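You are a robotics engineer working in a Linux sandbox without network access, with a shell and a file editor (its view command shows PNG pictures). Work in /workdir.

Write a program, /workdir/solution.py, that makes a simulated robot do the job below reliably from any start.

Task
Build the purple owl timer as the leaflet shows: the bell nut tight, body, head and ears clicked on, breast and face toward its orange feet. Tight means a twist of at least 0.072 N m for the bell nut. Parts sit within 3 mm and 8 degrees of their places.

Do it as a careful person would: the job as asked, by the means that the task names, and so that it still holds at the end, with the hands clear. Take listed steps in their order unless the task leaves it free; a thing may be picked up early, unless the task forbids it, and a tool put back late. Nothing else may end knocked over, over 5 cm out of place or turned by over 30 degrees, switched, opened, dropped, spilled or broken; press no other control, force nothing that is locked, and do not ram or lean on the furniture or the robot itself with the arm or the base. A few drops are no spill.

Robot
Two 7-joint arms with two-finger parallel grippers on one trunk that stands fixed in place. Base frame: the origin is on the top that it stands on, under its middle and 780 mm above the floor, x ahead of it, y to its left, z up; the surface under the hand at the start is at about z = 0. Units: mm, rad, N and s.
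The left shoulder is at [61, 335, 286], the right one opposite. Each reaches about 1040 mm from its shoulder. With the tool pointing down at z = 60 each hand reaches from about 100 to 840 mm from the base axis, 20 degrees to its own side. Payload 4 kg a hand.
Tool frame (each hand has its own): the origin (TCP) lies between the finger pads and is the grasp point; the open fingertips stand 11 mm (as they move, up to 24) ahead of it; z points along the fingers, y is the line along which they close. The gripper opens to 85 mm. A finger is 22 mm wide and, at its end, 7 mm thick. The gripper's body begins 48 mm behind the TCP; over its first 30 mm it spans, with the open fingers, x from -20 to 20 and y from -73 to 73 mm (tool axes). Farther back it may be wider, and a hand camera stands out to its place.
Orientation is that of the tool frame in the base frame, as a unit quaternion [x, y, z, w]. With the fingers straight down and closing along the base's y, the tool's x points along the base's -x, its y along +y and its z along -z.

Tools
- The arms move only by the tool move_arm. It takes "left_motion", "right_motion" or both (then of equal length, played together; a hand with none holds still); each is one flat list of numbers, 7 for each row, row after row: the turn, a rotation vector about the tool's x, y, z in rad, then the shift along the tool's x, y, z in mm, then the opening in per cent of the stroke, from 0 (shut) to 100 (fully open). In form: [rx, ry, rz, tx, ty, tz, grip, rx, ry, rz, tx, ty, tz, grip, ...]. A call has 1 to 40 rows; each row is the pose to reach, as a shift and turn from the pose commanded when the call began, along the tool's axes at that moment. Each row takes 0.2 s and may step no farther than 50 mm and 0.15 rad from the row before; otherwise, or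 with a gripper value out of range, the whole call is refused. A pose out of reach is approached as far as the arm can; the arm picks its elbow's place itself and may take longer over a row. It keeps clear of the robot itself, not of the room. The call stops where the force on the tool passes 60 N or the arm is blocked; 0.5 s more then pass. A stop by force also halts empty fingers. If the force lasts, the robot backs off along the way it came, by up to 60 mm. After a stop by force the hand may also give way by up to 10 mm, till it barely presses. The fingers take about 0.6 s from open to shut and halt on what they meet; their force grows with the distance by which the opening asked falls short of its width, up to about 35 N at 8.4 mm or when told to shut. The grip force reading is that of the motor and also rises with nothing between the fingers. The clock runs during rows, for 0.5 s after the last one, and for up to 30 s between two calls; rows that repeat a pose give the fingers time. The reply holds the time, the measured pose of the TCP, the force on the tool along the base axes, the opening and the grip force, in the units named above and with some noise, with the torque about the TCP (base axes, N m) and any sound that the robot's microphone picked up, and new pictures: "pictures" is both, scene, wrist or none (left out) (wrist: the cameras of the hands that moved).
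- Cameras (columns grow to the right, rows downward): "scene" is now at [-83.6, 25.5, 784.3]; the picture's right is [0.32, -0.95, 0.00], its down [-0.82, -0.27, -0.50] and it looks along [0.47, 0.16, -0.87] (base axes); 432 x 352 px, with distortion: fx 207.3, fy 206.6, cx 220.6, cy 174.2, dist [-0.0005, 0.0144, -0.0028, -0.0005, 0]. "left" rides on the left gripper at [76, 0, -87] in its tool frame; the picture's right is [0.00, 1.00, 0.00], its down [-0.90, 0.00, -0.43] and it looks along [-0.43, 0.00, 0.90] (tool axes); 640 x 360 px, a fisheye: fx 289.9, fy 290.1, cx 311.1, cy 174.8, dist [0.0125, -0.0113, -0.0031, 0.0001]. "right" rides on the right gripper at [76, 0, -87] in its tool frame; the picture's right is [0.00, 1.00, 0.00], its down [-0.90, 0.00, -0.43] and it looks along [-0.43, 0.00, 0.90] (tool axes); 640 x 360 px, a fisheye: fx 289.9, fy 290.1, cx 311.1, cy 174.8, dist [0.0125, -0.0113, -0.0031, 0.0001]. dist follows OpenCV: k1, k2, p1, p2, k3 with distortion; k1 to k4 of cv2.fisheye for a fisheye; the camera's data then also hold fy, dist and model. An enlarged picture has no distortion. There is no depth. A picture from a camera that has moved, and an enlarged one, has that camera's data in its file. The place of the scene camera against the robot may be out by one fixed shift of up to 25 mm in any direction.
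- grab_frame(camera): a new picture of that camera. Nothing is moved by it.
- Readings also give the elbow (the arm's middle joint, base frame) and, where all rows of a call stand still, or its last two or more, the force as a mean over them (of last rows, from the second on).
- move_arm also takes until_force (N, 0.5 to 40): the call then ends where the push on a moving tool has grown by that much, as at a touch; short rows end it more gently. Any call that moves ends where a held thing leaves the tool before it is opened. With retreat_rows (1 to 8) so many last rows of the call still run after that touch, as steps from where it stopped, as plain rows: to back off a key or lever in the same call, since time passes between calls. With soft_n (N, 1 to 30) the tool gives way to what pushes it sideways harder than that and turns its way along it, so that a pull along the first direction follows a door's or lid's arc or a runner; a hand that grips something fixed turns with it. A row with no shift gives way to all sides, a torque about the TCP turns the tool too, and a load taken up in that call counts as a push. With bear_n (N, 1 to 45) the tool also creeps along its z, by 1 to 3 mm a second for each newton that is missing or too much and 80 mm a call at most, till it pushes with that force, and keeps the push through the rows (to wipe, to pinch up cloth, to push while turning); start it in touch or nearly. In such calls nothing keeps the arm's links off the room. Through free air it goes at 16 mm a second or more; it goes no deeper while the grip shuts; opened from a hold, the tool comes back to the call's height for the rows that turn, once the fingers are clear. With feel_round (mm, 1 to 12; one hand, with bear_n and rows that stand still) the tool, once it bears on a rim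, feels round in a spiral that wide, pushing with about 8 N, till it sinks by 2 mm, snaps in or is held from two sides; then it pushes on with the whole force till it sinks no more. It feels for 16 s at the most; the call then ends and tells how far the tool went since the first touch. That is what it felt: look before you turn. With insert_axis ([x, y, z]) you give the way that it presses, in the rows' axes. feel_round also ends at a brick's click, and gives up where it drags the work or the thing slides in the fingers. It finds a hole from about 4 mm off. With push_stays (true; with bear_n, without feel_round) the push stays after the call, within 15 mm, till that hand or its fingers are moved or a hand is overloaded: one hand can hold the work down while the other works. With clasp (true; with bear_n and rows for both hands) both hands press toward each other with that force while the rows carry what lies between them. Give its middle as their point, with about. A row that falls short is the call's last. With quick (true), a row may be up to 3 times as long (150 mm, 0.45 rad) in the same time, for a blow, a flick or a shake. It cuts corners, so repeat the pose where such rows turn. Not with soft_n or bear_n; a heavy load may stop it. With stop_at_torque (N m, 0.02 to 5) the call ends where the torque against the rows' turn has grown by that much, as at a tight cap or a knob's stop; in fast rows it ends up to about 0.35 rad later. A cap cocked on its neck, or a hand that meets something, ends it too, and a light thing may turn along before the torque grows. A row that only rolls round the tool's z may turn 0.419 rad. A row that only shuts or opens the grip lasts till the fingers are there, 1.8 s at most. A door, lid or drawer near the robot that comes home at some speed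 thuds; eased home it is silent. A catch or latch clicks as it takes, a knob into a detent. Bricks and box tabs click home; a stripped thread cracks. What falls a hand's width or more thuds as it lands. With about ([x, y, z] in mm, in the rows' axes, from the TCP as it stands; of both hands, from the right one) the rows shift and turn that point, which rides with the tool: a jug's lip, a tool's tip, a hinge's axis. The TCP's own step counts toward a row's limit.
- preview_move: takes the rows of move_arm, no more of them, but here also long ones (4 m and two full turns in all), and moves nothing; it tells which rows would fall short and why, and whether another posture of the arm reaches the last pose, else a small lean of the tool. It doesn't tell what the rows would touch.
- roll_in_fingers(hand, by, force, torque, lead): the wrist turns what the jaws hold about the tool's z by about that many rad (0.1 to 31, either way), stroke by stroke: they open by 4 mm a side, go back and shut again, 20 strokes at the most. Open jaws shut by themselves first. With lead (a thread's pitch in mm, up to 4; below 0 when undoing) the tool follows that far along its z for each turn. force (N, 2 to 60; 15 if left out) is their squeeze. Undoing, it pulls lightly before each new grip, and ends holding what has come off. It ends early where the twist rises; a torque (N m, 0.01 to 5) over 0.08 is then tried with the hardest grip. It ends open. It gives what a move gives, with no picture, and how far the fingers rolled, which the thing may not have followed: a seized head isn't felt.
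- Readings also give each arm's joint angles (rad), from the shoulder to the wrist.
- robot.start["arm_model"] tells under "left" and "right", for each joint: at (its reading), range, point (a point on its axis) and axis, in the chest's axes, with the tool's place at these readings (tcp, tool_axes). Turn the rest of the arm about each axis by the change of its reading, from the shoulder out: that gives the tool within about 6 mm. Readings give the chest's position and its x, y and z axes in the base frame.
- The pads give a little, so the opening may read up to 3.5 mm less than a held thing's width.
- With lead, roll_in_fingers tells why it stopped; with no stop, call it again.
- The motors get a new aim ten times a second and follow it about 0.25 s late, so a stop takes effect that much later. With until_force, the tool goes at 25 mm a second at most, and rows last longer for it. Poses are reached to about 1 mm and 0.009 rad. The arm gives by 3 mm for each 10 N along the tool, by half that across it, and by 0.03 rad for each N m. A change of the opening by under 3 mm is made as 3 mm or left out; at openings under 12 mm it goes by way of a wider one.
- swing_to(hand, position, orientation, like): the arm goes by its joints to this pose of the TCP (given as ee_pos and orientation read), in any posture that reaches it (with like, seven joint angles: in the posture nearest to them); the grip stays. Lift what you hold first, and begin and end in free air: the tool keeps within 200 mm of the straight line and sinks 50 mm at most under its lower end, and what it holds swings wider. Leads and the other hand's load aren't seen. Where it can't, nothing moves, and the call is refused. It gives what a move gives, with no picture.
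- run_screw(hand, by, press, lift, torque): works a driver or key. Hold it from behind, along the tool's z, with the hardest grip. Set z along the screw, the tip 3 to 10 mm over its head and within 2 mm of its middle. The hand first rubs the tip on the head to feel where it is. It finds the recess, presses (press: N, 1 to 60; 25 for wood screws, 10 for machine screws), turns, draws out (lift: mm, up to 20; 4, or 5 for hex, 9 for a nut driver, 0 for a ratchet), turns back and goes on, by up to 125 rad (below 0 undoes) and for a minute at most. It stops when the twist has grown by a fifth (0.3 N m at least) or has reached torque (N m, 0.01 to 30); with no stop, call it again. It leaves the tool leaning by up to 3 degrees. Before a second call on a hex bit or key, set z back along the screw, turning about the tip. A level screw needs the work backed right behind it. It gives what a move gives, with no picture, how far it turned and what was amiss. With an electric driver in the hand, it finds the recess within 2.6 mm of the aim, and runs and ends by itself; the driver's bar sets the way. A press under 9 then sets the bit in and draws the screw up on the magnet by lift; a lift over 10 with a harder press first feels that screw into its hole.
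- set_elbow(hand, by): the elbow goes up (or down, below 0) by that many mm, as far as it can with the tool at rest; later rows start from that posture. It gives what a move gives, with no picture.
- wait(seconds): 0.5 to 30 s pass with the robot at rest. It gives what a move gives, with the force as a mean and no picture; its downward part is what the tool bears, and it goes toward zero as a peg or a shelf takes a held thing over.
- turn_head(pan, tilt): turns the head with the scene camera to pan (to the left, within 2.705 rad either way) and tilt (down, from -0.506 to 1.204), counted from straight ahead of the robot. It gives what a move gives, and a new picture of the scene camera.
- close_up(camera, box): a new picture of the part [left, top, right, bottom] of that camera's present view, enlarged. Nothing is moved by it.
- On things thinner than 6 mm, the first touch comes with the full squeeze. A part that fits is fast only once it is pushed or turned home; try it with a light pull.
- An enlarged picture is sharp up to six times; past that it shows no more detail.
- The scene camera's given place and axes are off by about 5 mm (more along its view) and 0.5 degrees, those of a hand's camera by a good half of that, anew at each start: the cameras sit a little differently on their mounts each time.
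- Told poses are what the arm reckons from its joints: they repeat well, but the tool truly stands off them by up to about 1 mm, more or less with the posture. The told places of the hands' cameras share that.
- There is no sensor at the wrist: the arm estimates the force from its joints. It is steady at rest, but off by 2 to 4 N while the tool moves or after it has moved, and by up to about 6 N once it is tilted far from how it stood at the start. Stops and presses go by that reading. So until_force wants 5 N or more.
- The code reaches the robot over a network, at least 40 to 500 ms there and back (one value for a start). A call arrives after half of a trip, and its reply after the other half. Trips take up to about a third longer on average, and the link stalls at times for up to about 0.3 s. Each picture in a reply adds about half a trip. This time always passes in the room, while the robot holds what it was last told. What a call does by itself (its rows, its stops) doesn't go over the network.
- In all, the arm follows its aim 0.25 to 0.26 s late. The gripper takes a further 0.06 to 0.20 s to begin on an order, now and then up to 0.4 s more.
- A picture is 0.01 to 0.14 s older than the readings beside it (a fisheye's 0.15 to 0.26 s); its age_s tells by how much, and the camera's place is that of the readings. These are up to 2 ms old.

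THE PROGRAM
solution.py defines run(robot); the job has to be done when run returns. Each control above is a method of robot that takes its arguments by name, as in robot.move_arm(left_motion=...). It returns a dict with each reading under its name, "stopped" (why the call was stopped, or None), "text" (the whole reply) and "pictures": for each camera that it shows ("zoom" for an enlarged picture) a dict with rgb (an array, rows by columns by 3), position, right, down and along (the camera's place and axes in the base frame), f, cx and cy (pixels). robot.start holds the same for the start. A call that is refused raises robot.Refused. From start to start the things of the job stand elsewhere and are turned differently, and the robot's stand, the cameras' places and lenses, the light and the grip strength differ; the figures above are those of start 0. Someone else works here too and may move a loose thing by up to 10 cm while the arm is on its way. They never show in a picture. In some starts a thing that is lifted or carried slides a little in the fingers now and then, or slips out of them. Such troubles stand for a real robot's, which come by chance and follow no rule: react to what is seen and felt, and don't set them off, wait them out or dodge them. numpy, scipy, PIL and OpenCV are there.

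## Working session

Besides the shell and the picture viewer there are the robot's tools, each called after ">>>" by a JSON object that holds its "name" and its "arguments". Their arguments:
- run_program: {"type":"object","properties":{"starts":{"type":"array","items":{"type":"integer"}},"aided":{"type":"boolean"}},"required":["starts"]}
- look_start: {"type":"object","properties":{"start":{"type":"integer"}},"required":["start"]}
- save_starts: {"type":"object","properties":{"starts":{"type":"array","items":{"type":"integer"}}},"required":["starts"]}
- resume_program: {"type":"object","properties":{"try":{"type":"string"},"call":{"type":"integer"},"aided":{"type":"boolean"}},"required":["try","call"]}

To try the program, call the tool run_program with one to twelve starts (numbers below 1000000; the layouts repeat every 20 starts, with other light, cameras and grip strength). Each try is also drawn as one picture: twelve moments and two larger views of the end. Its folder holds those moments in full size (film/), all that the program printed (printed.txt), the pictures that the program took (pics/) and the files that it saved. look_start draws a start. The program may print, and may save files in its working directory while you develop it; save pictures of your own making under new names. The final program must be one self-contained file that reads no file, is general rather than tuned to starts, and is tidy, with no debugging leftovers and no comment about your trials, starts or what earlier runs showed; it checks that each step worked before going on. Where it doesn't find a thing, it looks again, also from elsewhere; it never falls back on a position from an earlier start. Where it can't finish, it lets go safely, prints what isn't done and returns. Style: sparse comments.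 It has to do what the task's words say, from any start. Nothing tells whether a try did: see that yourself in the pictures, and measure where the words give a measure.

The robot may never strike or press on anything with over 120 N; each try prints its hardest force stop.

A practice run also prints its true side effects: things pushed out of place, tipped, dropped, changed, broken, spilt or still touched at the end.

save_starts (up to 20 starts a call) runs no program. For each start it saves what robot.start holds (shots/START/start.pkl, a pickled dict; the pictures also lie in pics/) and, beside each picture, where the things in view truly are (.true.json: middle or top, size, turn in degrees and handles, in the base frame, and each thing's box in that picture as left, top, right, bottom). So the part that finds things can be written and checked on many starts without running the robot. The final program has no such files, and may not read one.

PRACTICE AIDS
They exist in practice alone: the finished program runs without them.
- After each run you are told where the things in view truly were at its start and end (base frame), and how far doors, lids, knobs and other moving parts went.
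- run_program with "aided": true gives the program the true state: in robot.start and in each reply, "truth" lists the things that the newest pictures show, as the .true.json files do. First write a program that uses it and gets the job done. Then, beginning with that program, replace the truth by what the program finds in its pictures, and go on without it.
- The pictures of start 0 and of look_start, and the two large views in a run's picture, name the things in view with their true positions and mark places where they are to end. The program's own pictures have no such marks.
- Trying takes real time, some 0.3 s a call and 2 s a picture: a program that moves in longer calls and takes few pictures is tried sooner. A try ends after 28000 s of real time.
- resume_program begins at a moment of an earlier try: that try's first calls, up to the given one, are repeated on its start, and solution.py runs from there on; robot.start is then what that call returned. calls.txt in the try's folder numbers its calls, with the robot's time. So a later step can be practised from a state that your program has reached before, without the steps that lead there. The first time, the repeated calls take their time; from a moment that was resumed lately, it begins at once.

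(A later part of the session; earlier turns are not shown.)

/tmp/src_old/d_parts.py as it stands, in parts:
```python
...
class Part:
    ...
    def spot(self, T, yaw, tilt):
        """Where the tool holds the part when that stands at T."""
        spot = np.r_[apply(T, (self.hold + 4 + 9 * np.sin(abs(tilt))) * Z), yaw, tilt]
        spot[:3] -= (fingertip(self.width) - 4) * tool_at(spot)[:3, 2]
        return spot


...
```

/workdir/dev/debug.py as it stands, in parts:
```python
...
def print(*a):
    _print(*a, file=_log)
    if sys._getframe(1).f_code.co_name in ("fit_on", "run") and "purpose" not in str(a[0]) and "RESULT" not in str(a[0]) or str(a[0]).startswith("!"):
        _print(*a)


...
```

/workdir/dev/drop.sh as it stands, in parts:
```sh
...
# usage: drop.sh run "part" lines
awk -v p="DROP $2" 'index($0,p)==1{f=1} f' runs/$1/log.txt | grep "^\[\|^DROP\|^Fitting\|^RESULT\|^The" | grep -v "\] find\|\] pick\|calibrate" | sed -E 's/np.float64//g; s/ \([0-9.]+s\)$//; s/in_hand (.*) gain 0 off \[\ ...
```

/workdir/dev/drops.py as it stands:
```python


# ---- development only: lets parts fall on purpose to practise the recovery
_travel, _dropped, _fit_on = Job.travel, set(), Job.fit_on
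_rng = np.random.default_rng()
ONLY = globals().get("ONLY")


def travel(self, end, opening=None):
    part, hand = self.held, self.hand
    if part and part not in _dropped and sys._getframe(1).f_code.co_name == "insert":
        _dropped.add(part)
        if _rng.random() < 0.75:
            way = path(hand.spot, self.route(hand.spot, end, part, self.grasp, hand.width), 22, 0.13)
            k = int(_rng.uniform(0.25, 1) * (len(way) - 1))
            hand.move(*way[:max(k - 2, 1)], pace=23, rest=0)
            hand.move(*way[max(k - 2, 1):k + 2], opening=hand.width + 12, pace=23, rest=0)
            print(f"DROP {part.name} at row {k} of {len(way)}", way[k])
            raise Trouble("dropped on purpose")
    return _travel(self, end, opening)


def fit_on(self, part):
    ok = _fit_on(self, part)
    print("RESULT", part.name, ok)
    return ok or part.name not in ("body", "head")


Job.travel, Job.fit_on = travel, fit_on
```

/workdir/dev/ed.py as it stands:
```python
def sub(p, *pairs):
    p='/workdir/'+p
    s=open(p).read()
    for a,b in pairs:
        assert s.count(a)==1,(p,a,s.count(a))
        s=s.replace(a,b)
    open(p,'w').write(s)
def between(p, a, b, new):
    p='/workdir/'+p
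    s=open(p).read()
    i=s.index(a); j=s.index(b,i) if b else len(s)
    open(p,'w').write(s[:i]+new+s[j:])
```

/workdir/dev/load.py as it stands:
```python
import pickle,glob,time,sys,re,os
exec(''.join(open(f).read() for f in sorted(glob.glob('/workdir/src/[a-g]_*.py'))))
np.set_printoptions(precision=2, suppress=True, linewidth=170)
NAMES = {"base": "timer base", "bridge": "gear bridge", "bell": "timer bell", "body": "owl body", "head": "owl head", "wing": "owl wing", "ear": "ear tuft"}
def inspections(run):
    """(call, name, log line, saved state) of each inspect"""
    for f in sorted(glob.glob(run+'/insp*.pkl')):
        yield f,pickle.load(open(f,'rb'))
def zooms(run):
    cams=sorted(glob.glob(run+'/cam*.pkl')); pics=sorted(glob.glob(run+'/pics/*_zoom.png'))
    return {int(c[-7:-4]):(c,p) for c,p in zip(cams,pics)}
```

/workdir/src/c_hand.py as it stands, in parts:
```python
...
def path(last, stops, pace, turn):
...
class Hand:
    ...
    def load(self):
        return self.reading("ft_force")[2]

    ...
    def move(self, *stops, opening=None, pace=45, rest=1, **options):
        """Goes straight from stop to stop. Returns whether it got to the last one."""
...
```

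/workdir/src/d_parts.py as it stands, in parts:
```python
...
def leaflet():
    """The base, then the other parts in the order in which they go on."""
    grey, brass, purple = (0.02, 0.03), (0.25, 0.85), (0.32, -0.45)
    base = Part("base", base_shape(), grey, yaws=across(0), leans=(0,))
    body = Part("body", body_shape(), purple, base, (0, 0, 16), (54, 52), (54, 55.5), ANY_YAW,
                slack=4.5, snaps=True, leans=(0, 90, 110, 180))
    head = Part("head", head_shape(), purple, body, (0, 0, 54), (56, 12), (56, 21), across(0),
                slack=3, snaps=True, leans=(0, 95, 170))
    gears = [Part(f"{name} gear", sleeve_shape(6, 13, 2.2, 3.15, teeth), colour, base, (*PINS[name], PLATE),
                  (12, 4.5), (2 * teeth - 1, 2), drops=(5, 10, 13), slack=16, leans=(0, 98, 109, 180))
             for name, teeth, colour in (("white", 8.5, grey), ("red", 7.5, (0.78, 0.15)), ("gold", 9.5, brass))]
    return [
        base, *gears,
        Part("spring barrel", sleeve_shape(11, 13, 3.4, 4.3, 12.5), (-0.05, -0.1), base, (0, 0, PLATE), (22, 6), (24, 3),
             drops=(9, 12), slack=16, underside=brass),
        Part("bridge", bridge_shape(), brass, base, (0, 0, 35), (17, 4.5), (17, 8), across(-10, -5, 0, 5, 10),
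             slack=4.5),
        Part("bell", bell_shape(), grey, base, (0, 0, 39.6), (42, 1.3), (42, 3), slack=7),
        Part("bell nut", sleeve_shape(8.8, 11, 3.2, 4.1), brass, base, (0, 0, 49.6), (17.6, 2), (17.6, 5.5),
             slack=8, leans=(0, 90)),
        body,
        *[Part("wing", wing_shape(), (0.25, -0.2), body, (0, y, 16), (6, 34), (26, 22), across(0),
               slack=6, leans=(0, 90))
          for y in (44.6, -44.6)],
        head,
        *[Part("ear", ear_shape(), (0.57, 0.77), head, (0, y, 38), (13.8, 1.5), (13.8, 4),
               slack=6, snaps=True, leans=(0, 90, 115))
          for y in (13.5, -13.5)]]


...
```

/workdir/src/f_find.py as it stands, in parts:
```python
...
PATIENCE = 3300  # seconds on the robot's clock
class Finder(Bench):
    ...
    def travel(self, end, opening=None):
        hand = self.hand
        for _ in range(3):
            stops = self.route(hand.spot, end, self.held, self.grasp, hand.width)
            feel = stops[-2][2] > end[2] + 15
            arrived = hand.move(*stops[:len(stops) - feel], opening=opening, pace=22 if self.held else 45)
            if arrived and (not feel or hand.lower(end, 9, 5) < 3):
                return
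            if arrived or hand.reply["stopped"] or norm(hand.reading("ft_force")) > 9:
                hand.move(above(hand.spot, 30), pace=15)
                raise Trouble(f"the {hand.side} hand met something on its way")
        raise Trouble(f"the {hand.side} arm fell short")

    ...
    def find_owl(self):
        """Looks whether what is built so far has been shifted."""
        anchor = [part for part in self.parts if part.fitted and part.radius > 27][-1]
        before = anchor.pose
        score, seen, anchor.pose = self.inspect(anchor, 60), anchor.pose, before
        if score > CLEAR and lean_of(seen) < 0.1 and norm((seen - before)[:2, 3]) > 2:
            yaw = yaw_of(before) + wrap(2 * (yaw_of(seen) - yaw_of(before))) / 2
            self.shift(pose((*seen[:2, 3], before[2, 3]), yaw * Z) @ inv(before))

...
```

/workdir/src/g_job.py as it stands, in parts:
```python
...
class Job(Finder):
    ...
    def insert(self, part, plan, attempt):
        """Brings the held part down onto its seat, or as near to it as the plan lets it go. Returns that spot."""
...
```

```bash
cd /workdir && sed -E 's/stopped in row ([0-9]+).*got/STOP \1/; s/np.float64//g' runs/026_start236/log.txt | cut -c1-170 | head -62
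```

```text
      fit001 measure 0.63 [342.9  61.7  52.2] yaw -0.8 lean 0.0 moved [-0.5  0.1  0. ]
[1] measure body True [342.9  61.7  52.2] yaw -0.8 lean 0.0 TRUE c [344.0, 62.0, 82.0] foot 52.0 yaw -1 tilt 0 (0.2s)
      fit002 check_seat 0.53 [343.1  61.5 106.2] yaw -1.9 lean 0.2 moved [ 0.2 -0.1 -0.1]
      fit003 turned 0.65 [343.1  61.6 106.1] yaw 5.3 lean 0.2 moved [-0.  0. -0.]
! it sits askew
    4 move_arm t=692.3 l [342.7, 61.6, 190.8] F [-0.3, 1.3, 0.3] w 85.1  
    7 move_arm t=696.2 l [342.6, 61.8, 190.6] F [-1.5, 1.1, 0.6] w 85.1  
      fit004 inspect 0.57 [343.3  61.7 106.1] yaw 5.1 lean 0.1
[8] inspect head 0.57 [343.3  61.7 106.1] yaw 5.1 lean 0.0 TRUE c [340.0, 61.0, 128.0] foot 106.0 yaw 5 tilt 0 (3.6s)
[8] find head True [343.3  61.7 106.1] yaw 5.1 lean 0.0 TRUE c [340.0, 61.0, 128.0] foot 106.0 yaw 5 tilt 0 (3.6s)
    10 move_arm t=701.6 l [383.4, 65.4, 190.6] F [-0.4, 1.1, 0.3] w 85.1  
      vote 1.00
[11] face head [343.3  61.7 106.1] yaw 5.1 lean 0.0 TRUE c [340.0, 61.0, 128.0] foot 106.0 yaw 5 tilt 0 (0.1s)
[12] plan head 3.3 left [343.27  61.69 137.92  -3.05   0.  ] [342.87  61.67 138.05  -3.16   0.  ] 0 (56, (16.0), (0.0), 0, 4) (0.1s)
    13 move_arm t=704.1 l [343.1, 61.7, 192.6] F [0.4, -1.1, 1.3] w 70.4  
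      fit006 measure 0.64 [343.2  61.6 106.1] yaw 5.1 lean 0.0 moved [-0.  -0.1  0. ]
[14] measure head True [343.2  61.6 106.1] yaw 5.1 lean 0.0 TRUE c [340.0, 61.0, 128.0] foot 106.0 yaw 5 tilt 0 (0.4s)
    15 move_arm t=705.6 l [343.5, 61.9, 178.2] F [-1.7, 0.0, 0.2] w 70.4  
    16 move_arm t=708.2 l [343.2, 61.6, 138.2] F [-0.8, 0.9, 0.5] w 70.4  
    17 move_arm t=709.7 l [343.2, 61.9, 138.6] F [-0.8, 1.1, 0.2] w 56.0  
[17] pick 
[18] in_hand head gain 0 off [] thinks [343.2  61.8 106.1] yaw 5.1 lean 0.0 TRUE c [340.0, 61.0, 128.0] foot 106.0 yaw 5 tilt 0 (0.4s)
    19 move_arm t=711.0 l [343.2, 61.8, 138.5] F [-0.7, 0.4, 1.1] w 56.0 {'heard': 'pop'} 
    20 move_arm t=712.2 l [343.2, 61.7, 138.5] F [-1.6, 1.4, 5.8] w 56.0  
    21 move_arm t=713.5 l [343.4, 61.4, 138.5] F [-2.8, 2.3, 9.6] w 56.0  
    22 move_arm t=714.7 l [343.5, 61.3, 138.5] F [-3.7, 3.4, 14.0] w 56.0  
    23 move_arm t=715.9 l [343.6, 61.3, 138.5] F [-4.6, 4.5, 18.6] w 56.0  
    24 move_arm t=717.2 l [343.7, 61.2, 138.7] F [-4.8, 4.9, 22.6] w 56.0 {'heard': 'snap'} 
    25 move_arm t=718.2 l [343.7, 61.3, 138.8] F [-0.7, 1.4, 9.2] w 56.0  
    26 move_arm t=719.3 l [343.8, 61.1, 138.9] F [-1.4, 1.5, 3.3] w 56.0  
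    27 move_arm t=720.8 l [342.8, 61.9, 137.3] F [-0.4, 0.4, 1.0] w 62.4  
    28 move_arm t=722.4 l [342.9, 61.4, 173.8] F [-1.3, 2.1, 0.1] w 62.4  
    29 move_arm t=724.1 l [342.8, 61.4, 195.3] F [-1.0, 1.6, 0.3] w 70.4  
      fit007 measure 0.60 [343.5  61.4  52.2] yaw -1.7 lean 0.0 moved [ 0.6 -0.3  0. ]
[30] measure body True [343.5  61.4  52.2] yaw -1.7 lean 0.0 TRUE c [344.0, 61.0, 82.0] foot 52.0 yaw -2 tilt 0 (0.2s)
      fit008 check_seat 0.64 [343.4  61.1 106.2] yaw -1.0 lean 0.1 moved [-0.1 -0.3 -0.1]
      fit009 turned 0.64 [343.4  61.1 106.2] yaw -1.0 lean 0.1 moved [ 0.  0. -0.]
[31] check_seat head [343.5  61.4 106.2] yaw -1.0 lean 0.0 TRUE c [340.0, 61.0, 128.0] foot 106.0 yaw -1 tilt 0 (0.5s)
[32] plan ear 6.4 left [305.2  -95.31  62.07  -3.14   0.  ] [343.7   74.87 170.07  -3.16   0.  ] 0 (13.8, (5.5), (0.0), 0, 4) (4.1s)
    33 move_arm t=732.5 l [305.3, -95.6, 143.0] F [1.2, 0.5, 1.2] w 27.2  
    34 move_arm t=735.1 l [306.1, -95.8, 103.2] F [-2.1, 1.0, -0.6] w 27.2  
      fit010 measure 0.67 [304.5 -95.   36.2] yaw -0.0 lean 0.0 moved [-0.7  0.3  0. ]
[35] measure ear True [304.5 -95.   36.2] yaw -0.0 lean 0.0 TRUE c [305.0, -95.0, 46.0] foot 36.0 yaw 0 tilt 0 (0.2s)
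    36 move_arm t=736.3 l [304.7, -95.0, 89.2] F [-1.8, 0.6, 0.8] w 27.2  
    37 move_arm t=738.4 l [305.1, -95.9, 62.4] F [-1.0, 1.9, 1.3] w 27.2  
    38 move_arm t=740.0 l [305.1, -95.8, 62.3] F [-1.0, 1.9, 1.4] w 14.1  
[38] pick 
[39] in_hand ear gain 0 off [] thinks [304.5 -95.9  36.2] yaw 0.0 lean 0.0 TRUE c [305.0, -96.0, 46.0] foot 36.0 yaw 0 tilt 0 (0.2s)
    40 move_arm t=744.9 l [311.2, 75.0, 196.2] F [-2.3, 2.2, 2.0] w 14.1  
      fit011 measure 0.60 [343.9  61.1 106.2] yaw -0.8 lean 0.0 moved [ 0.4 -0.3  0. ]
[41] measure head True [343.9  61.1 106.2] yaw -0.8 lean 0.0 TRUE c [340.0, 61.0, 128.0] foot 106.0 yaw -1 tilt 0
[42] in_hand ear gain 0 off [] thinks [310.6  75.  170.1] yaw -0.9 lean 0.2 TRUE c [311.0, 75.0, 180.0] foot 170.0 yaw -1 tilt 0 (0.2s)
    43 move_arm t=747.4 l [344.5, 74.5, 184.1] F [-0.9, 0.4, 0.4] w 14.1  
    44 move_arm t=748.5 l [344.5, 74.5, 184.3] F [-0.9, 0.4, 0.3] w 14.1  
    45 move_arm t=750.7 l [344.9, 74.2, 171.5] F [-1.3, 3.9, 7.0] w 14.1  
[45] insert ear left [ 0.3 -0.4  1.2] (0.2s)
    46 move_arm t=752.0 l [345.1, 74.2, 171.4] F [-2.2, 4.7, 11.4] w 14.1  
    47 move_arm t=753.2 l [345.3, 74.2, 171.3] F [-3.0, 5.5, 15.7] w 14.1  
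    48 move_arm t=754.5 l [345.1, 74.7, 170.6] F [-3.3, 5.8, 17.8] w 14.1 {'heard': 'snap'} 
    49 move_arm t=755.5 l [345.0, 74.7, 170.7] F [-1.4, 3.7, 7.2] w 14.1  
    50 move_arm t=756.6 l [345.0, 74.5, 170.7] F [-0.5, 1.9, 3.0] w 14.1  
    51 move_arm t=758.0 l [345.1, 74.4, 169.0] F [-0.5, 0.9, 0.1] w 20.0  
```

```bash
cd /workdir && for r in runs/02[23]*; do grep -H -B3 "slipped out" $r/log.txt | sed -E 's/np.float64//g' | cut -c1-330;  grep -A60 "slipped out" $r/log.txt | grep -E "\] (inspect|find) " | head -4 | cut -c1-120; done
```

```text
runs/022_start204/log.txt-[133] pick 
runs/022_start204/log.txt-[133] in_hand bell gain 0 off [] thinks [324.9 245.7  35.9] yaw 0.0 lean 0.0  (0.2s)
runs/022_start204/log.txt-    134 move_arm t=305.0 r [338.1, 172.8, 70.3] F [2.4, 0.7, 0.8] w 0.0 {'stopped': 'stopped in row 5 (right hand): the held thing left the tool; the commanded pose is now the measured one'} 
runs/022_start204/log.txt:Fitting the bell: it slipped out of the fingers.
[145] inspect bell 0.00 [337.8 172.9  45.8] yaw -0.6 lean 0.2  (2.1s)
[154] inspect bell 0.51 [325.7 233.8  35.9] yaw 0.0 lean 0.0  (0.9s)
[154] find bell True [325.7 233.8  35.9] yaw 0.0 lean 0.0  (5.1s)
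runs/022_start206/log.txt-[53] pick 
runs/022_start206/log.txt-[53] in_hand white gear gain 0 off [] thinks [193.9 277.4  36.2] yaw -0.0 lean 0.0  (0.2s)
runs/022_start206/log.txt-    54 move_arm t=149.7 r [305.9, 130.9, 86.0] F [-0.3, 1.9, 0.0] w 0.0 {'stopped': 'stopped in row 12 (right hand): the held thing left the tool; the commanded pose is now the measured one'} 
runs/022_start206/log.txt:Fitting the white gear: it slipped out of the fingers.
--
runs/022_start206/log.txt-[80] pick 
runs/022_start206/log.txt-[80] in_hand white gear gain 0 off [] thinks [277.9 167.4  38.3] yaw -0.0 lean 0.0  (0.1s)
runs/022_start206/log.txt-    81 move_arm t=206.1 r [390.3, 42.2, 127.8] F [-0.5, 0.2, 0.3] w 0.0 {'stopped': 'stopped in row 14 (right hand): the held thing left the tool; the commanded pose is now the measured one'} 
runs/022_start206/log.txt:Fitting the white gear: it slipped out of the fingers.
[65] inspect white gear 0.00 [305.6 131.2  56.9] yaw -18.1 lean 0.2  (3.0s)
[74] inspect white gear 0.60 [278.2 167.   38.3] yaw -0.0 lean 0.0  (1.2s)
[74] find white gear True [278.2 167.   38.3] yaw -0.0 lean 0.0  (6.0s)
[92] inspect white gear 0.00 [390.2  42.4  99.3] yaw -0.1 lean 0.0  (7.3s)
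runs/023_start229/log.txt-[294] pick 
runs/023_start229/log.txt-[294] in_hand ear gain 0 off [] thinks [305.5 -42.5  37. ] yaw 0.0 lean 0.0  (0.2s)
runs/023_start229/log.txt-    295 move_arm t=781.5 l [312.0, 15.1, 177.5] F [0.2, 0.5, 0.0] w 0.0 {'stopped': 'stopped in row 10 (left hand): the held thing left the tool; the commanded pose is now the measured one'} 
runs/023_start229/log.txt:Fitting the ear: it slipped out of the fingers.
[306] inspect head 0.51 [342.9  61.8 107.3] yaw 1.0 lean 0.0  (6.4s)
[312] inspect ear 0.00 [312.   15.1 152. ] yaw -0.1 lean 0.2  (3.2s)
[321] inspect ear 0.53 [305.    1.3  45.7] yaw 122.6 lean 107.0  (3.6s)
[321] find ear True [305.    1.3  45.7] yaw 122.6 lean 107.0  (9.2s)
```

```bash
cd /workdir && python - <<'E'
import sys; sys.path.insert(0,"dev")
from ed import *
sub("src/f_find.py", ('''            feel = stops[-2][2] > end[2] + 15
''', '''            if opening and stops[0][2] > hand.spot[2] + 5:
                hand.move(stops[0], rest=0)
            feel = stops[-2][2] > end[2] + 15
'''))
sub("dev/drops.py", ("_rng.uniform(0.25, 1)", "_rng.uniform(0.2, 0.95)"), ("< 0.75", "< 0.8"), ("ONLY = globals().get(\"ONLY\")", "CAP, PATIENCE = 1500, 6000"))
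E
sed -n 12,30p src/f_find.py; dev/build.sh debug dev/drops.py; cat dev/drop.sh
```

```text
        self.hand, self.held, self.grasp = self.hands[0], None, None

    def travel(self, end, opening=None):
        hand = self.hand
        for _ in range(3):
            stops = self.route(hand.spot, end, self.held, self.grasp, hand.width)
            if opening and stops[0][2] > hand.spot[2] + 5:
                hand.move(stops[0], rest=0)
            feel = stops[-2][2] > end[2] + 15
            arrived = hand.move(*stops[:len(stops) - feel], opening=opening, pace=22 if self.held else 45)
            if arrived and (not feel or hand.lower(end, 9, 5) < 3):
                return
            if arrived or hand.reply["stopped"] or norm(hand.reading("ft_force")) > 9:
                hand.move(above(hand.spot, 30), pace=15)
                raise Trouble(f"the {hand.side} hand met something on its way")
        raise Trouble(f"the {hand.side} arm fell short")

    def use(self, hand):
        """Parks the other arm and makes this one the working hand."""
#!/bin/bash
# usage: drop.sh run "part" lines
awk -v p="DROP $2" 'index($0,p)==1{f=1} f' runs/$1/log.txt | grep "^\[\|^DROP\|^Fitting\|^RESULT\|^The" | grep -v "\] find\|\] pick\|calibrate" | sed -E 's/np.float64//g; s/ \([0-9.]+s\)$//; s/in_hand (.*) gain 0 off \[\]/hand \1/; s/ +/ /g' | awk '{k=$0; sub(/^\[[0-9]+\]/,"",k); if(k==l){n++}else{if(n)print "  x" n+1; n=0; print}; l=k}' | head -$3 | cut -c1-175
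```

>>> {"name": "run_program", "arguments": {"starts": [241,243,246], "aided": true}}

```text
start 241: the program ran to its end; ended at 1565 s after 774 calls; force stops 0; side effects: none; picture: runs/027_start241/film.png
truly, at the start (base frame, mm): gold gear middle [195.0, 322.0, 43.0], turned -90.0 degrees; white gear middle [195.0, 377.0, 43.0], turned -90.0 degrees; red gear middle [195.0, 432.0, 43.0], turned -90.0 degrees; spring barrel middle [205.0, 112.0, 43.0], turned -90.0 degrees; gear bridge middle [216.0, 27.0, 42.0], turned -90.0 degrees; timer bell middle [275.0, 347.0, 41.0], turned -90.0 degrees; owl wing middle [385.0, 7.0, 59.0], turned -90.0 degrees; owl wing middle [385.0, 67.0, 59.0], turned -90.0 degrees; bell nut middle [275.0, 427.0, 42.0], turned -90.0 degrees; owl body middle [375.0, 397.0, 66.0], turned -90.0 degrees; owl head middle [376.0, 276.0, 58.0], turned -90.0 degrees; ear tuft middle [305.0, 57.0, 46.0], turned -90.0 degrees; ear tuft middle [305.0, 5.0, 46.0], turned -90.0 degrees; salt spout flap middle [471.0, -120.0, 137.0], turned to -0.0 degrees (shut 0.0, open 55.0); owl leaflet middle [556.0, 193.0, 133.0], turned -92.0 degrees; timer base middle [339.0, 162.0, 66.0], turned -90.0 degrees
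truly, at the end (base frame, mm): gold gear middle [361.0, 144.0, 64.0], turned 32.0 degrees; white gear middle [370.0, 161.0, 64.0], turned -77.0 degrees; red gear middle [365.0, 177.0, 64.0], turned -106.0 degrees; spring barrel middle [346.0, 162.0, 64.0], turned -76.0 degrees; gear bridge middle [357.0, 161.0, 77.0], turned -90.0 degrees; timer bell middle [346.0, 161.0, 81.0], turned -95.0 degrees; owl wing middle [346.0, 117.0, 91.0], turned -89.0 degrees; owl wing middle [345.0, 205.0, 91.0], turned -90.0 degrees; bell nut middle [346.0, 161.0, 91.0], turned -112.0 degrees; owl body middle [346.0, 161.0, 82.0], turned -89.0 degrees; owl head middle [342.0, 161.0, 128.0], turned -89.0 degrees; ear tuft middle [346.0, 148.0, 154.0], turned -81.0 degrees; ear tuft middle [346.0, 175.0, 154.0], turned -87.0 degrees; pepper mill head middle [508.0, -390.0, 160.0], turned to 0.0 degrees (shut 0.0, open 360.0); serving spoon middle [272.0, -532.0, 65.0], turned -134.0 degrees; potato piece middle [357.0, -484.0, 34.0], turned -87.0 degrees
truly, parts that move: salt spout flap turns from 0 (shut) to 55 (open) degrees: -0 at the start, -0 to -0 on the way, -0 at the end; pepper mill head turns from 0 (shut) to 360 (open) degrees: 0 at the start, 0 to 0 on the way, 0 at the end
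Fitting the white gear: it slipped out of the fingers.
The owl timer is built.
cpu 306.23565566

start 243: the program ran to its end; ended at 1438 s after 584 calls; force stops 0; side effects: none; picture: runs/027_start243/film.png
truly, at the start (base frame, mm): gold gear middle [245.0, 222.0, 43.0], turned -90.0 degrees; white gear middle [245.0, 277.0, 43.0], turned -90.0 degrees; red gear middle [245.0, 332.0, 43.0], turned -90.0 degrees; spring barrel middle [255.0, 12.0, 43.0], turned -90.0 degrees; gear bridge middle [265.0, -74.0, 42.0], turned -90.0 degrees; timer bell middle [325.0, 247.0, 41.0], turned -90.0 degrees; owl wing middle [435.0, -93.0, 59.0], turned -90.0 degrees; owl wing middle [435.0, -33.0, 59.0], turned -90.0 degrees; bell nut middle [325.0, 327.0, 42.0], turned -90.0 degrees; owl body middle [425.0, 297.0, 66.0], turned -90.0 degrees; owl head middle [426.0, 176.0, 58.0], turned -90.0 degrees; ear tuft middle [355.0, -43.0, 46.0], turned -90.0 degrees; ear tuft middle [355.0, -95.0, 46.0], turned -90.0 degrees; owl leaflet middle [610.0, 102.0, 133.0], turned -89.0 degrees; salt spout flap middle [521.0, -221.0, 137.0], turned to -0.0 degrees (shut 0.0, open 55.0); timer base middle [389.0, 62.0, 66.0], turned -90.0 degrees
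truly, at the end (base frame, mm): gold gear middle [411.0, 45.0, 64.0], turned -83.0 degrees; white gear middle [419.0, 62.0, 64.0], turned -84.0 degrees; red gear middle [414.0, 78.0, 64.0], turned -168.0 degrees; spring barrel middle [395.0, 62.0, 64.0], turned -74.0 degrees; gear bridge middle [406.0, 61.0, 77.0], turned -90.0 degrees; timer bell middle [396.0, 62.0, 81.0], turned -85.0 degrees; owl wing middle [435.0, -93.0, 59.0], turned -90.0 degrees; owl wing middle [435.0, -33.0, 59.0], turned -90.0 degrees; bell nut middle [396.0, 62.0, 91.0], turned -110.0 degrees; owl body middle [375.0, 155.0, 82.0], turned -86.0 degrees; owl head middle [427.0, 176.0, 58.0], turned -90.0 degrees; ear tuft middle [355.0, -43.0, 46.0], turned -90.0 degrees; ear tuft middle [355.0, -95.0, 46.0], turned -90.0 degrees; pepper mill head middle [558.0, -490.0, 160.0], turned to 0.0 degrees (shut 0.0, open 360.0); butter wrapper middle [380.0, -461.0, 31.0], its own corners [[368.0, -440.0, 30.0], [359.0, -473.0, 31.0], [391.0, -482.0, 31.0], [400.0, -449.0, 30.0]], 100% lying open; small glass bowl middle [381.0, -459.0, 21.0], turned -90.0 degrees
truly, parts that move: salt spout flap turns from 0 (shut) to 55 (open) degrees: -0 at the start, -0 to -0 on the way, -0 at the end; pepper mill head turns from 0 (shut) to 360 (open) degrees: 0 at the start, 0 to 0 on the way, 0 at the end
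The body is nowhere to be seen.
Not fitted: body, wing, wing, head, ear, ear
cpu 330.52133883

start 246: the program ran to its end; ended at 1516 s after 734 calls; force stops 0; side effects: none; picture: runs/027_start246/film.png
truly, at the start (base frame, mm): gold gear middle [195.0, 222.0, 43.0], turned -90.0 degrees; white gear middle [195.0, 277.0, 43.0], turned -90.0 degrees; red gear middle [195.0, 332.0, 43.0], turned -90.0 degrees; spring barrel middle [205.0, 12.0, 43.0], turned -90.0 degrees; gear bridge middle [215.0, -73.0, 42.0], turned -90.0 degrees; timer bell middle [275.0, 247.0, 41.0], turned -90.0 degrees; owl wing middle [385.0, -93.0, 59.0], turned -90.0 degrees; owl wing middle [385.0, -33.0, 59.0], turned -90.0 degrees; bell nut middle [275.0, 327.0, 42.0], turned -90.0 degrees; owl body middle [375.0, 297.0, 66.0], turned -90.0 degrees; owl head middle [376.0, 176.0, 58.0], turned -90.0 degrees; ear tuft middle [305.0, -43.0, 46.0], turned -90.0 degrees; ear tuft middle [305.0, -95.0, 46.0], turned -90.0 degrees; salt spout flap middle [471.0, -221.0, 137.0], turned to -0.0 degrees (shut 0.0, open 55.0); owl leaflet middle [561.0, 129.0, 133.0], turned -87.0 degrees; salt canister middle [486.0, -218.0, 68.0], turned -43.0 degrees
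truly, at the end (base frame, mm): gold gear middle [359.0, 47.0, 64.0], turned -83.0 degrees; white gear middle [366.0, 64.0, 64.0], turned -96.0 degrees; red gear middle [361.0, 80.0, 64.0], turned -92.0 degrees; spring barrel middle [343.0, 63.0, 64.0], turned -76.0 degrees; gear bridge middle [353.0, 63.0, 77.0], turned -90.0 degrees; timer bell middle [343.0, 63.0, 81.0], turned -79.0 degrees; owl wing middle [385.0, -93.0, 59.0], turned -90.0 degrees; owl wing middle [385.0, -33.0, 59.0], turned -90.0 degrees; bell nut middle [343.0, 63.0, 91.0], turned -111.0 degrees; owl body middle [330.0, 170.0, 82.0], turned -89.0 degrees; owl head middle [377.0, 176.0, 58.0], turned -89.0 degrees; ear tuft middle [305.0, -43.0, 46.0], turned -90.0 degrees; ear tuft middle [305.0, -95.0, 46.0], turned -90.0 degrees; pepper mill head middle [508.0, -490.0, 160.0], turned to 0.0 degrees (shut 0.0, open 360.0); salt spout flap middle [471.0, -221.0, 137.0], turned to -0.0 degrees (shut 0.0, open 55.0); butter wrapper middle [330.0, -461.0, 31.0], its own corners [[318.0, -440.0, 30.0], [309.0, -473.0, 31.0], [341.0, -482.0, 31.0], [350.0, -449.0, 30.0]], 100% lying open
truly, parts that move: salt spout flap turns from 0 (shut) to 55 (open) degrees: -0 at the start, -0 to -0 on the way, -0 at the end; pepper mill head turns from 0 (shut) to 360 (open) degrees: 0 at the start, 0 to 0 on the way, 0 at the end
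The body is nowhere to be seen.
Not fitted: body, wing, wing, head, ear, ear
cpu 398.375693644
```

```bash
cd /workdir; for s in 241 243 246; do echo == $s; grep -E "^(DROP|RESULT|Fitting|The )" runs/027_start$s/log.txt | grep -v purpose | cut -c1-110; done; dev/drop.sh 027_start243 body 12; dev/drop.sh 027_start246 body 8; ls runs/027_start24[36]/insp*
```

```text
== 241
DROP white gear at row 10 of 23 [235.85 198.45  89.12  -1.11   0.1 ]
Fitting the white gear: it slipped out of the fingers.
RESULT white gear True
RESULT red gear True
DROP gold gear at row 12 of 19 [291.82 158.87 116.84  -1.48   0.  ]
RESULT gold gear True
DROP spring barrel at row 9 of 13 [301.03 161.33 118.32  -3.26   0.  ]
RESULT spring barrel True
RESULT bridge True
DROP bell at row 5 of 14 [289.49 285.73 126.79  -2.83   0.1 ]
RESULT bell True
DROP bell nut at row 9 of 16 [308.5  284.96 127.62  -4.19   0.  ]
RESULT bell nut True
DROP body at row 5 of 17 [360.26 341.32 163.14  -4.19   0.  ]
RESULT body True
DROP wing at row 6 of 14 [364.06 107.23 169.47  -3.13   0.  ]
RESULT wing True
RESULT wing True
DROP head at row 5 of 15 [361.04 247.36 156.48  -3.14  -0.1 ]
RESULT head True
DROP ear at row 10 of 19 [279.86 117.51 116.23  -3.13   0.  ]
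RESULT ear True
DROP ear at row 3 of 17 [307.76  71.33 119.53  -3.98   0.  ]
RESULT ear True
The owl timer is built.
== 243
DROP white gear at row 11 of 19 [318.36 131.4  114.65  -3.87   0.  ]
RESULT white gear True
DROP red gear at row 20 of 26 [356.24  77.23 130.32  -1.69   0.  ]
RESULT red gear True
DROP gold gear at row 4 of 20 [269.4  154.66  80.3   -1.47   0.  ]
RESULT gold gear True
DROP spring barrel at row 8 of 13 [339.48  54.27 117.07  -3.26   0.  ]
RESULT spring barrel True
RESULT bridge True
DROP bell at row 3 of 13 [328.7  225.05 125.33  -3.25   0.  ]
RESULT bell True
DROP bell nut at row 10 of 17 [347.73 159.14 127.92  -3.14   0.  ]
RESULT bell nut True
DROP body at row 12 of 15 [375.31 116.54 178.86  -4.17   0.  ]
The body is nowhere to be seen.
RESULT body False
== 246
DROP white gear at row 14 of 17 [331.84  91.99 130.81  -3.85   0.  ]
RESULT white gear True
DROP red gear at row 5 of 25 [196.73 235.72  88.23  -1.68   0.  ]
RESULT red gear True
DROP gold gear at row 10 of 19 [266.62  73.76  89.53  -1.47   0.  ]
RESULT gold gear True
DROP spring barrel at row 4 of 13 [252.75  36.97  92.02  -3.26   0.  ]
RESULT spring barrel True
DROP bridge at row 6 of 17 [217.62  23.6   91.38  -3.24  -0.  ]
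RESULT bridge True
DROP bell at row 7 of 13 [293.91 143.36 123.94  -3.25   0.  ]
RESULT bell True
DROP bell nut at row 8 of 17 [292.   202.95 126.94  -3.14   0.  ]
RESULT bell nut True
DROP body at row 12 of 18 [335.15 158.62 163.05  -4.18   0.  ]
The body is nowhere to be seen.
RESULT body False
DROP body at row 12 of 15 [375.31 116.54 178.86 -4.17 0. ]
Fitting the body: dropped on purpose.
[458] inspect bridge 0.00 [395.8 62.2 71. ] yaw 1.0 lean 0.0 TRUE c [406.0, 61.0, 77.0] foot 71.0 yaw 0 tilt 0
[464] inspect body 0.00 [370.8 103.2 116.9] yaw 0.4 lean 0.2 TRUE c [375.0, 155.0, 82.0] foot 27.0 yaw 4 tilt 33
[473] inspect body 0.00 [401.2 137.6 101. ] yaw 72.1 lean 113.7 TRUE c [375.0, 155.0, 82.0] foot 27.0 yaw 4 tilt 33
[479] inspect body 0.00 [395.8 62.2 52. ] yaw 1.0 lean 0.0 TRUE c [375.0, 155.0, 82.0] foot 27.0 yaw 4 tilt 33
[500] inspect body 0.00 [ 548.6 -105.3 95.4] yaw -3.6 lean 105.8 TRUE c [375.0, 155.0, 82.0] foot 27.0 yaw 4 tilt 33
[513] inspect body 0.00 [541.8 256.9 101.6] yaw -84.0 lean 93.6 TRUE c [375.0, 155.0, 82.0] foot 27.0 yaw 4 tilt 33
[525] inspect body 0.00 [385.9 157. 86. ] yaw -178.9 lean 173.6 TRUE c [375.0, 155.0, 82.0] foot 27.0 yaw 4 tilt 33
[531] inspect body 0.00 [395.8 62.2 52. ] yaw 1.0 lean 0.0 TRUE c [375.0, 155.0, 82.0] foot 27.0 yaw 4 tilt 33
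[540] inspect body 0.00 [175.9 123. 93.7] yaw -65.1 lean 120.4 TRUE c [375.0, 155.0, 82.0] foot 27.0 yaw 4 tilt 33
The body is nowhere to be seen.
DROP body at row 12 of 18 [335.15 158.62 163.05 -4.18 0. ]
Fitting the body: dropped on purpose.
[630] inspect bridge 0.00 [343.4 62.6 71.5] yaw 0.9 lean 0.0 TRUE c [353.0, 63.0, 77.0] foot 71.0 yaw 0 tilt 0
[636] inspect body 0.00 [330.4 144.2 93.3] yaw 0.6 lean 0.1 TRUE c [330.0, 170.0, 82.0] foot 32.0 yaw 1 tilt 34
[645] inspect body 0.00 [341.7 167.8 92.9] yaw 0.1 lean 166.2 TRUE c [330.0, 170.0, 82.0] foot 32.0 yaw 1 tilt 34
[651] inspect body 0.00 [343.4 62.6 52.5] yaw 0.9 lean 0.0 TRUE c [330.0, 170.0, 82.0] foot 32.0 yaw 1 tilt 34
[684] inspect body 0.00 [341.3 174.6 93. ] yaw 2.0 lean 168.2 TRUE c [330.0, 170.0, 82.0] foot 32.0 yaw 1 tilt 34
[690] inspect body 0.00 [343.4 62.6 52.5] yaw 0.9 lean 0.0 TRUE c [330.0, 170.0, 82.0] foot 32.0 yaw 1 tilt 34
runs/027_start243/insp040.pkl
runs/027_start243/insp068.pkl
runs/027_start243/insp074.pkl
runs/027_start243/insp083.pkl
runs/027_start243/insp127.pkl
runs/027_start243/insp133.pkl
runs/027_start243/insp142.pkl
runs/027_start243/insp185.pkl
runs/027_start243/insp191.pkl
runs/027_start243/insp200.pkl
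runs/027_start243/insp243.pkl
runs/027_start243/insp249.pkl
runs/027_start243/insp258.pkl
runs/027_start243/insp321.pkl
runs/027_start243/insp327.pkl
runs/027_start243/insp337.pkl
runs/027_start243/insp382.pkl
runs/027_start243/insp388.pkl
runs/027_start243/insp398.pkl
runs/027_start243/insp433.pkl
runs/027_start243/insp458.pkl
runs/027_start243/insp464.pkl
runs/027_start243/insp473.pkl
runs/027_start243/insp479.pkl
runs/027_start243/insp500.pkl
runs/027_start243/insp513.pkl
runs/027_start243/insp525.pkl
runs/027_start243/insp531.pkl
runs/027_start243/insp540.pkl
runs/027_start246/insp040.pkl
runs/027_start246/insp068.pkl
runs/027_start246/insp074.pkl
runs/027_start246/insp083.pkl
runs/027_start246/insp127.pkl
runs/027_start246/insp133.pkl
runs/027_start246/insp142.pkl
runs/027_start246/insp186.pkl
runs/027_start246/insp192.pkl
runs/027_start246/insp201.pkl
runs/027_start246/insp244.pkl
runs/027_start246/insp250.pkl
runs/027_start246/insp259.pkl
runs/027_start246/insp303.pkl
runs/027_start246/insp309.pkl
runs/027_start246/insp318.pkl
runs/027_start246/insp365.pkl
runs/027_start246/insp371.pkl
runs/027_start246/insp381.pkl
runs/027_start246/insp424.pkl
runs/027_start246/insp431.pkl
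runs/027_start246/insp441.pkl
runs/027_start246/insp448.pkl
runs/027_start246/insp461.pkl
runs/027_start246/insp473.pkl
runs/027_start246/insp479.pkl
runs/027_start246/insp491.pkl
runs/027_start246/insp497.pkl
runs/027_start246/insp506.pkl
runs/027_start246/insp512.pkl
runs/027_start246/insp524.pkl
runs/027_start246/insp530.pkl
runs/027_start246/insp539.pkl
runs/027_start246/insp545.pkl
runs/027_start246/insp554.pkl
runs/027_start246/insp561.pkl
runs/027_start246/insp571.pkl
runs/027_start246/insp606.pkl
runs/027_start246/insp630.pkl
runs/027_start246/insp636.pkl
runs/027_start246/insp645.pkl
runs/027_start246/insp651.pkl
runs/027_start246/insp684.pkl
runs/027_start246/insp690.pkl
```

```bash
cd /workdir && cat dev/replay.py; cat dev/pair.py; python dev/pair.py /tmp/m.png runs/027_start243/insp464.pkl runs/027_start243/insp473.pkl runs/027_start246/insp636.pkl runs/027_start246/insp645.pkl
```

```text
exec(open("/workdir/dev/load.py").read())
from multiprocessing import Pool
def setup(f, name=None):
    d = pickle.load(open("/workdir/runs/" + f, "rb"))
    job = Finder.__new__(Finder); Bench.__init__(job)
    for p, T, fitted in zip(job.parts, d["poses"], d["fitted"]):
        p.pose, p.fitted = T, fitted
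    job.board, job.field, job.fixtures = d["board"], d["field"], d["fixtures"]
    part = job.parts[d["index"]] if name is None else next(p for p in job.parts if p.name == name)
    t = min([t for t in d["truth"] if t["name"] == NAMES.get(part.name, part.name)] or [None], key=lambda t: t and norm(np.array(t["centre"]) - d["views"][0][4]))
    if name:
        job.parts[d["index"]].pose = None
        part.pose = pose(np.array(t["centre"]) - part.middle + (2, -2, 0))
    views = [job.among(View(dict(p, rgb=cv2.imdecode(p["rgb"], 1)), c, tool, w, point if name is None else np.array(t["centre"]), r), part) for p, c, tool, w, point, r in d["views"]]
    return job, part, views, t, d
def one(case):
    f, *name = case.split(":")
    job, part, views, t, d = setup(f, *name)
    if part is job.base: return ""
    out, t0 = [], time.process_time()
    def spy(view, p, T, j=judge):
        s = j(view, p, T)
        if "confirm" in (sys._getframe(2).f_code.co_name, sys._getframe(1).f_code.co_name): out.append((s, T))
        return s
    g = globals(); old = g["judge"]; g["judge"] = spy
    s, T = recognise(views, part)
    g["judge"] = old
    hyp = [((a[0] + b[0]) / 2, a[1]) for a, b in zip(out[::2], out[1::2])]
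    best = [max([h for h, P in hyp if lo <= np.degrees(lean_of(P)) < hi] or [0]) for lo, hi in ((0, 45), (45, 140), (140, 181))]
    off = apply(T, part.middle) - t["centre"] if t else np.full(3, 999)
    good = norm(off) < (6 if part.name != "bridge" else 13) and abs(np.degrees(lean_of(T)) - t["tilt"]) < 10
    return f"{'ok ' if good else 'BAD'} {case[9:]:32s} {part.name:14s} tilt {t and t['tilt']} got {s:.2f} lean {np.degrees(lean_of(T)):.0f} off {off.round(0)} by class {np.round(best, 2)} taken {job.taken(part, T)} {time.process_time() - t0:.1f}s"
if __name__ == "__main__":
    cases = sys.argv[1:] or [l.split()[0] for l in open("/tmp/index.txt") if "THERE" in l] + ["021_start128/insp4685.pkl:spring barrel", "021_start128/insp337.pkl:spring barrel"]
    with Pool(2) as pool:
        for line in pool.imap(one, cases):
            if line: print(line, flush=True)
import sys, pickle, cv2, numpy as np
tiles = []
for f in sys.argv[2:]:
    d = pickle.load(open("/workdir/runs/" + f, "rb"))
    tiles.append(np.vstack([cv2.resize(cv2.imdecode(v[0]["rgb"], 1)[:, :, ::-1], (420, 420)) for v in d["views"]]))
cv2.imwrite(sys.argv[1], np.hstack(tiles))Traceback (most recent call last):
  File "/workdir/dev/pair.py", line 4, in <module>
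    d = pickle.load(open("/workdir/runs/" + f, "rb"))
                    ~~~~^^^^^^^^^^^^^^^^^^^^^^^^^^^^
FileNotFoundError: [Errno 2] No such file or directory: '/workdir/runs/runs/027_start243/insp464.pkl'
```

View /tmp/m.png

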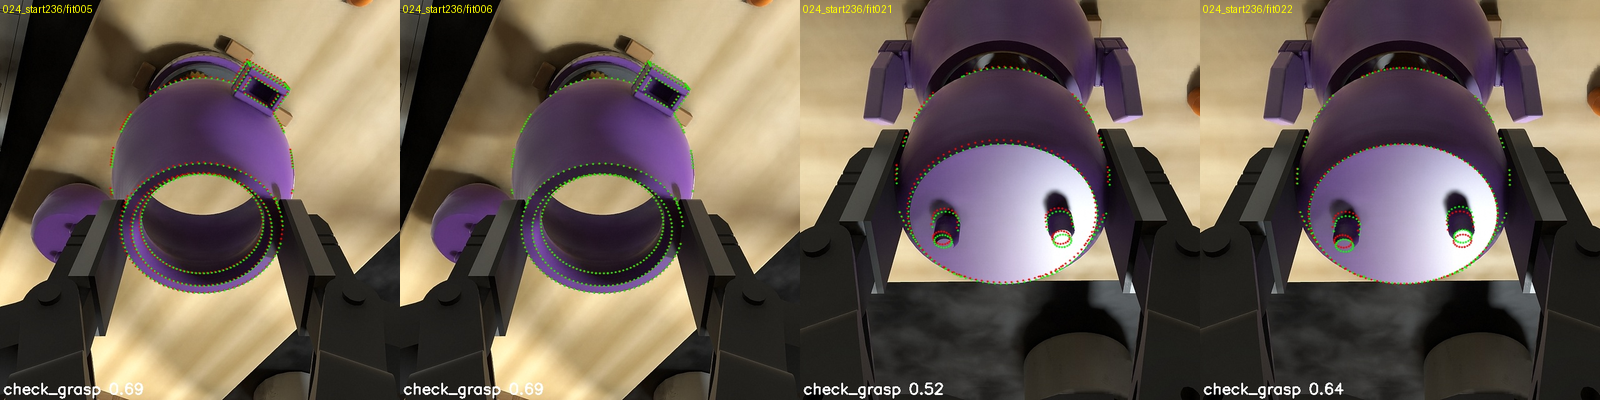

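```bash
cd /workdir && python dev/pair.py /tmp/m.png 027_start243/insp464.pkl 027_start243/insp473.pkl 027_start246/insp636.pkl 027_start246/insp645.pkl; python - <<'E'
import sys; sys.path.insert(0,"dev")
from ed import *
sub("src/d_parts.py", ("leans=(0, 90, 110, 180))", "leans=(0, 30, 90, 110, 180))"))
sub("src/f_find.py", ("if part.fitted and part.radius > 27][-1]", "if part.fitted and part.size > 33][-1]"))
E
python - <<'E'
exec(open("/workdir/dev/load.py").read())
print([(p.name, round(p.size,1)) for p in leaflet()])
E
python dev/replay.py 027_start243/insp464.pkl 027_start243/insp473.pkl 027_start243/insp525.pkl 027_start246/insp636.pkl 027_start246/insp645.pkl 027_start246/insp684.pkl
```

```text
[('base', np.float64(60.6)), ('white gear', np.float64(10.7)), ('red gear', np.float64(9.9)), ('gold gear', np.float64(11.5)), ('spring barrel', np.float64(14.1)), ('bridge', np.float64(30.6)), ('bell', np.float64(21.6)), ('bell nut', np.float64(10.4)), ('body', np.float64(59.7)), ('wing', np.float64(26.7)), ('wing', np.float64(26.7)), ('head', np.float64(38.0)), ('ear', np.float64(12.1)), ('ear', np.float64(12.1))]
BAD 243/insp464.pkl                  body           tilt 33 got 0.15 lean 177 off [32. -1. 82.] by class [0.15 0.1  0.15] taken True 8.2s
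ok  243/insp473.pkl                  body           tilt 33 got 0.73 lean 33 off [ 0.  0. -1.] by class [0.73 0.25 0.26] taken False 13.0s
ok  243/insp525.pkl                  body           tilt 33 got 0.72 lean 33 off [ 0.  0. -1.] by class [0.72 0.24 0.27] taken False 14.2s
BAD 246/insp636.pkl                  body           tilt 34 got 0.18 lean 1 off [-3. -3. -0.] by class [0.18 0.14 0.16] taken False 12.2s
ok  246/insp645.pkl                  body           tilt 34 got 0.70 lean 35 off [0. 1. 1.] by class [0.7  0.2  0.29] taken False 15.0s
ok  246/insp684.pkl                  body           tilt 34 got 0.69 lean 35 off [0. 1. 0.] by class [0.69 0.23 0.28] taken False 15.5s
```

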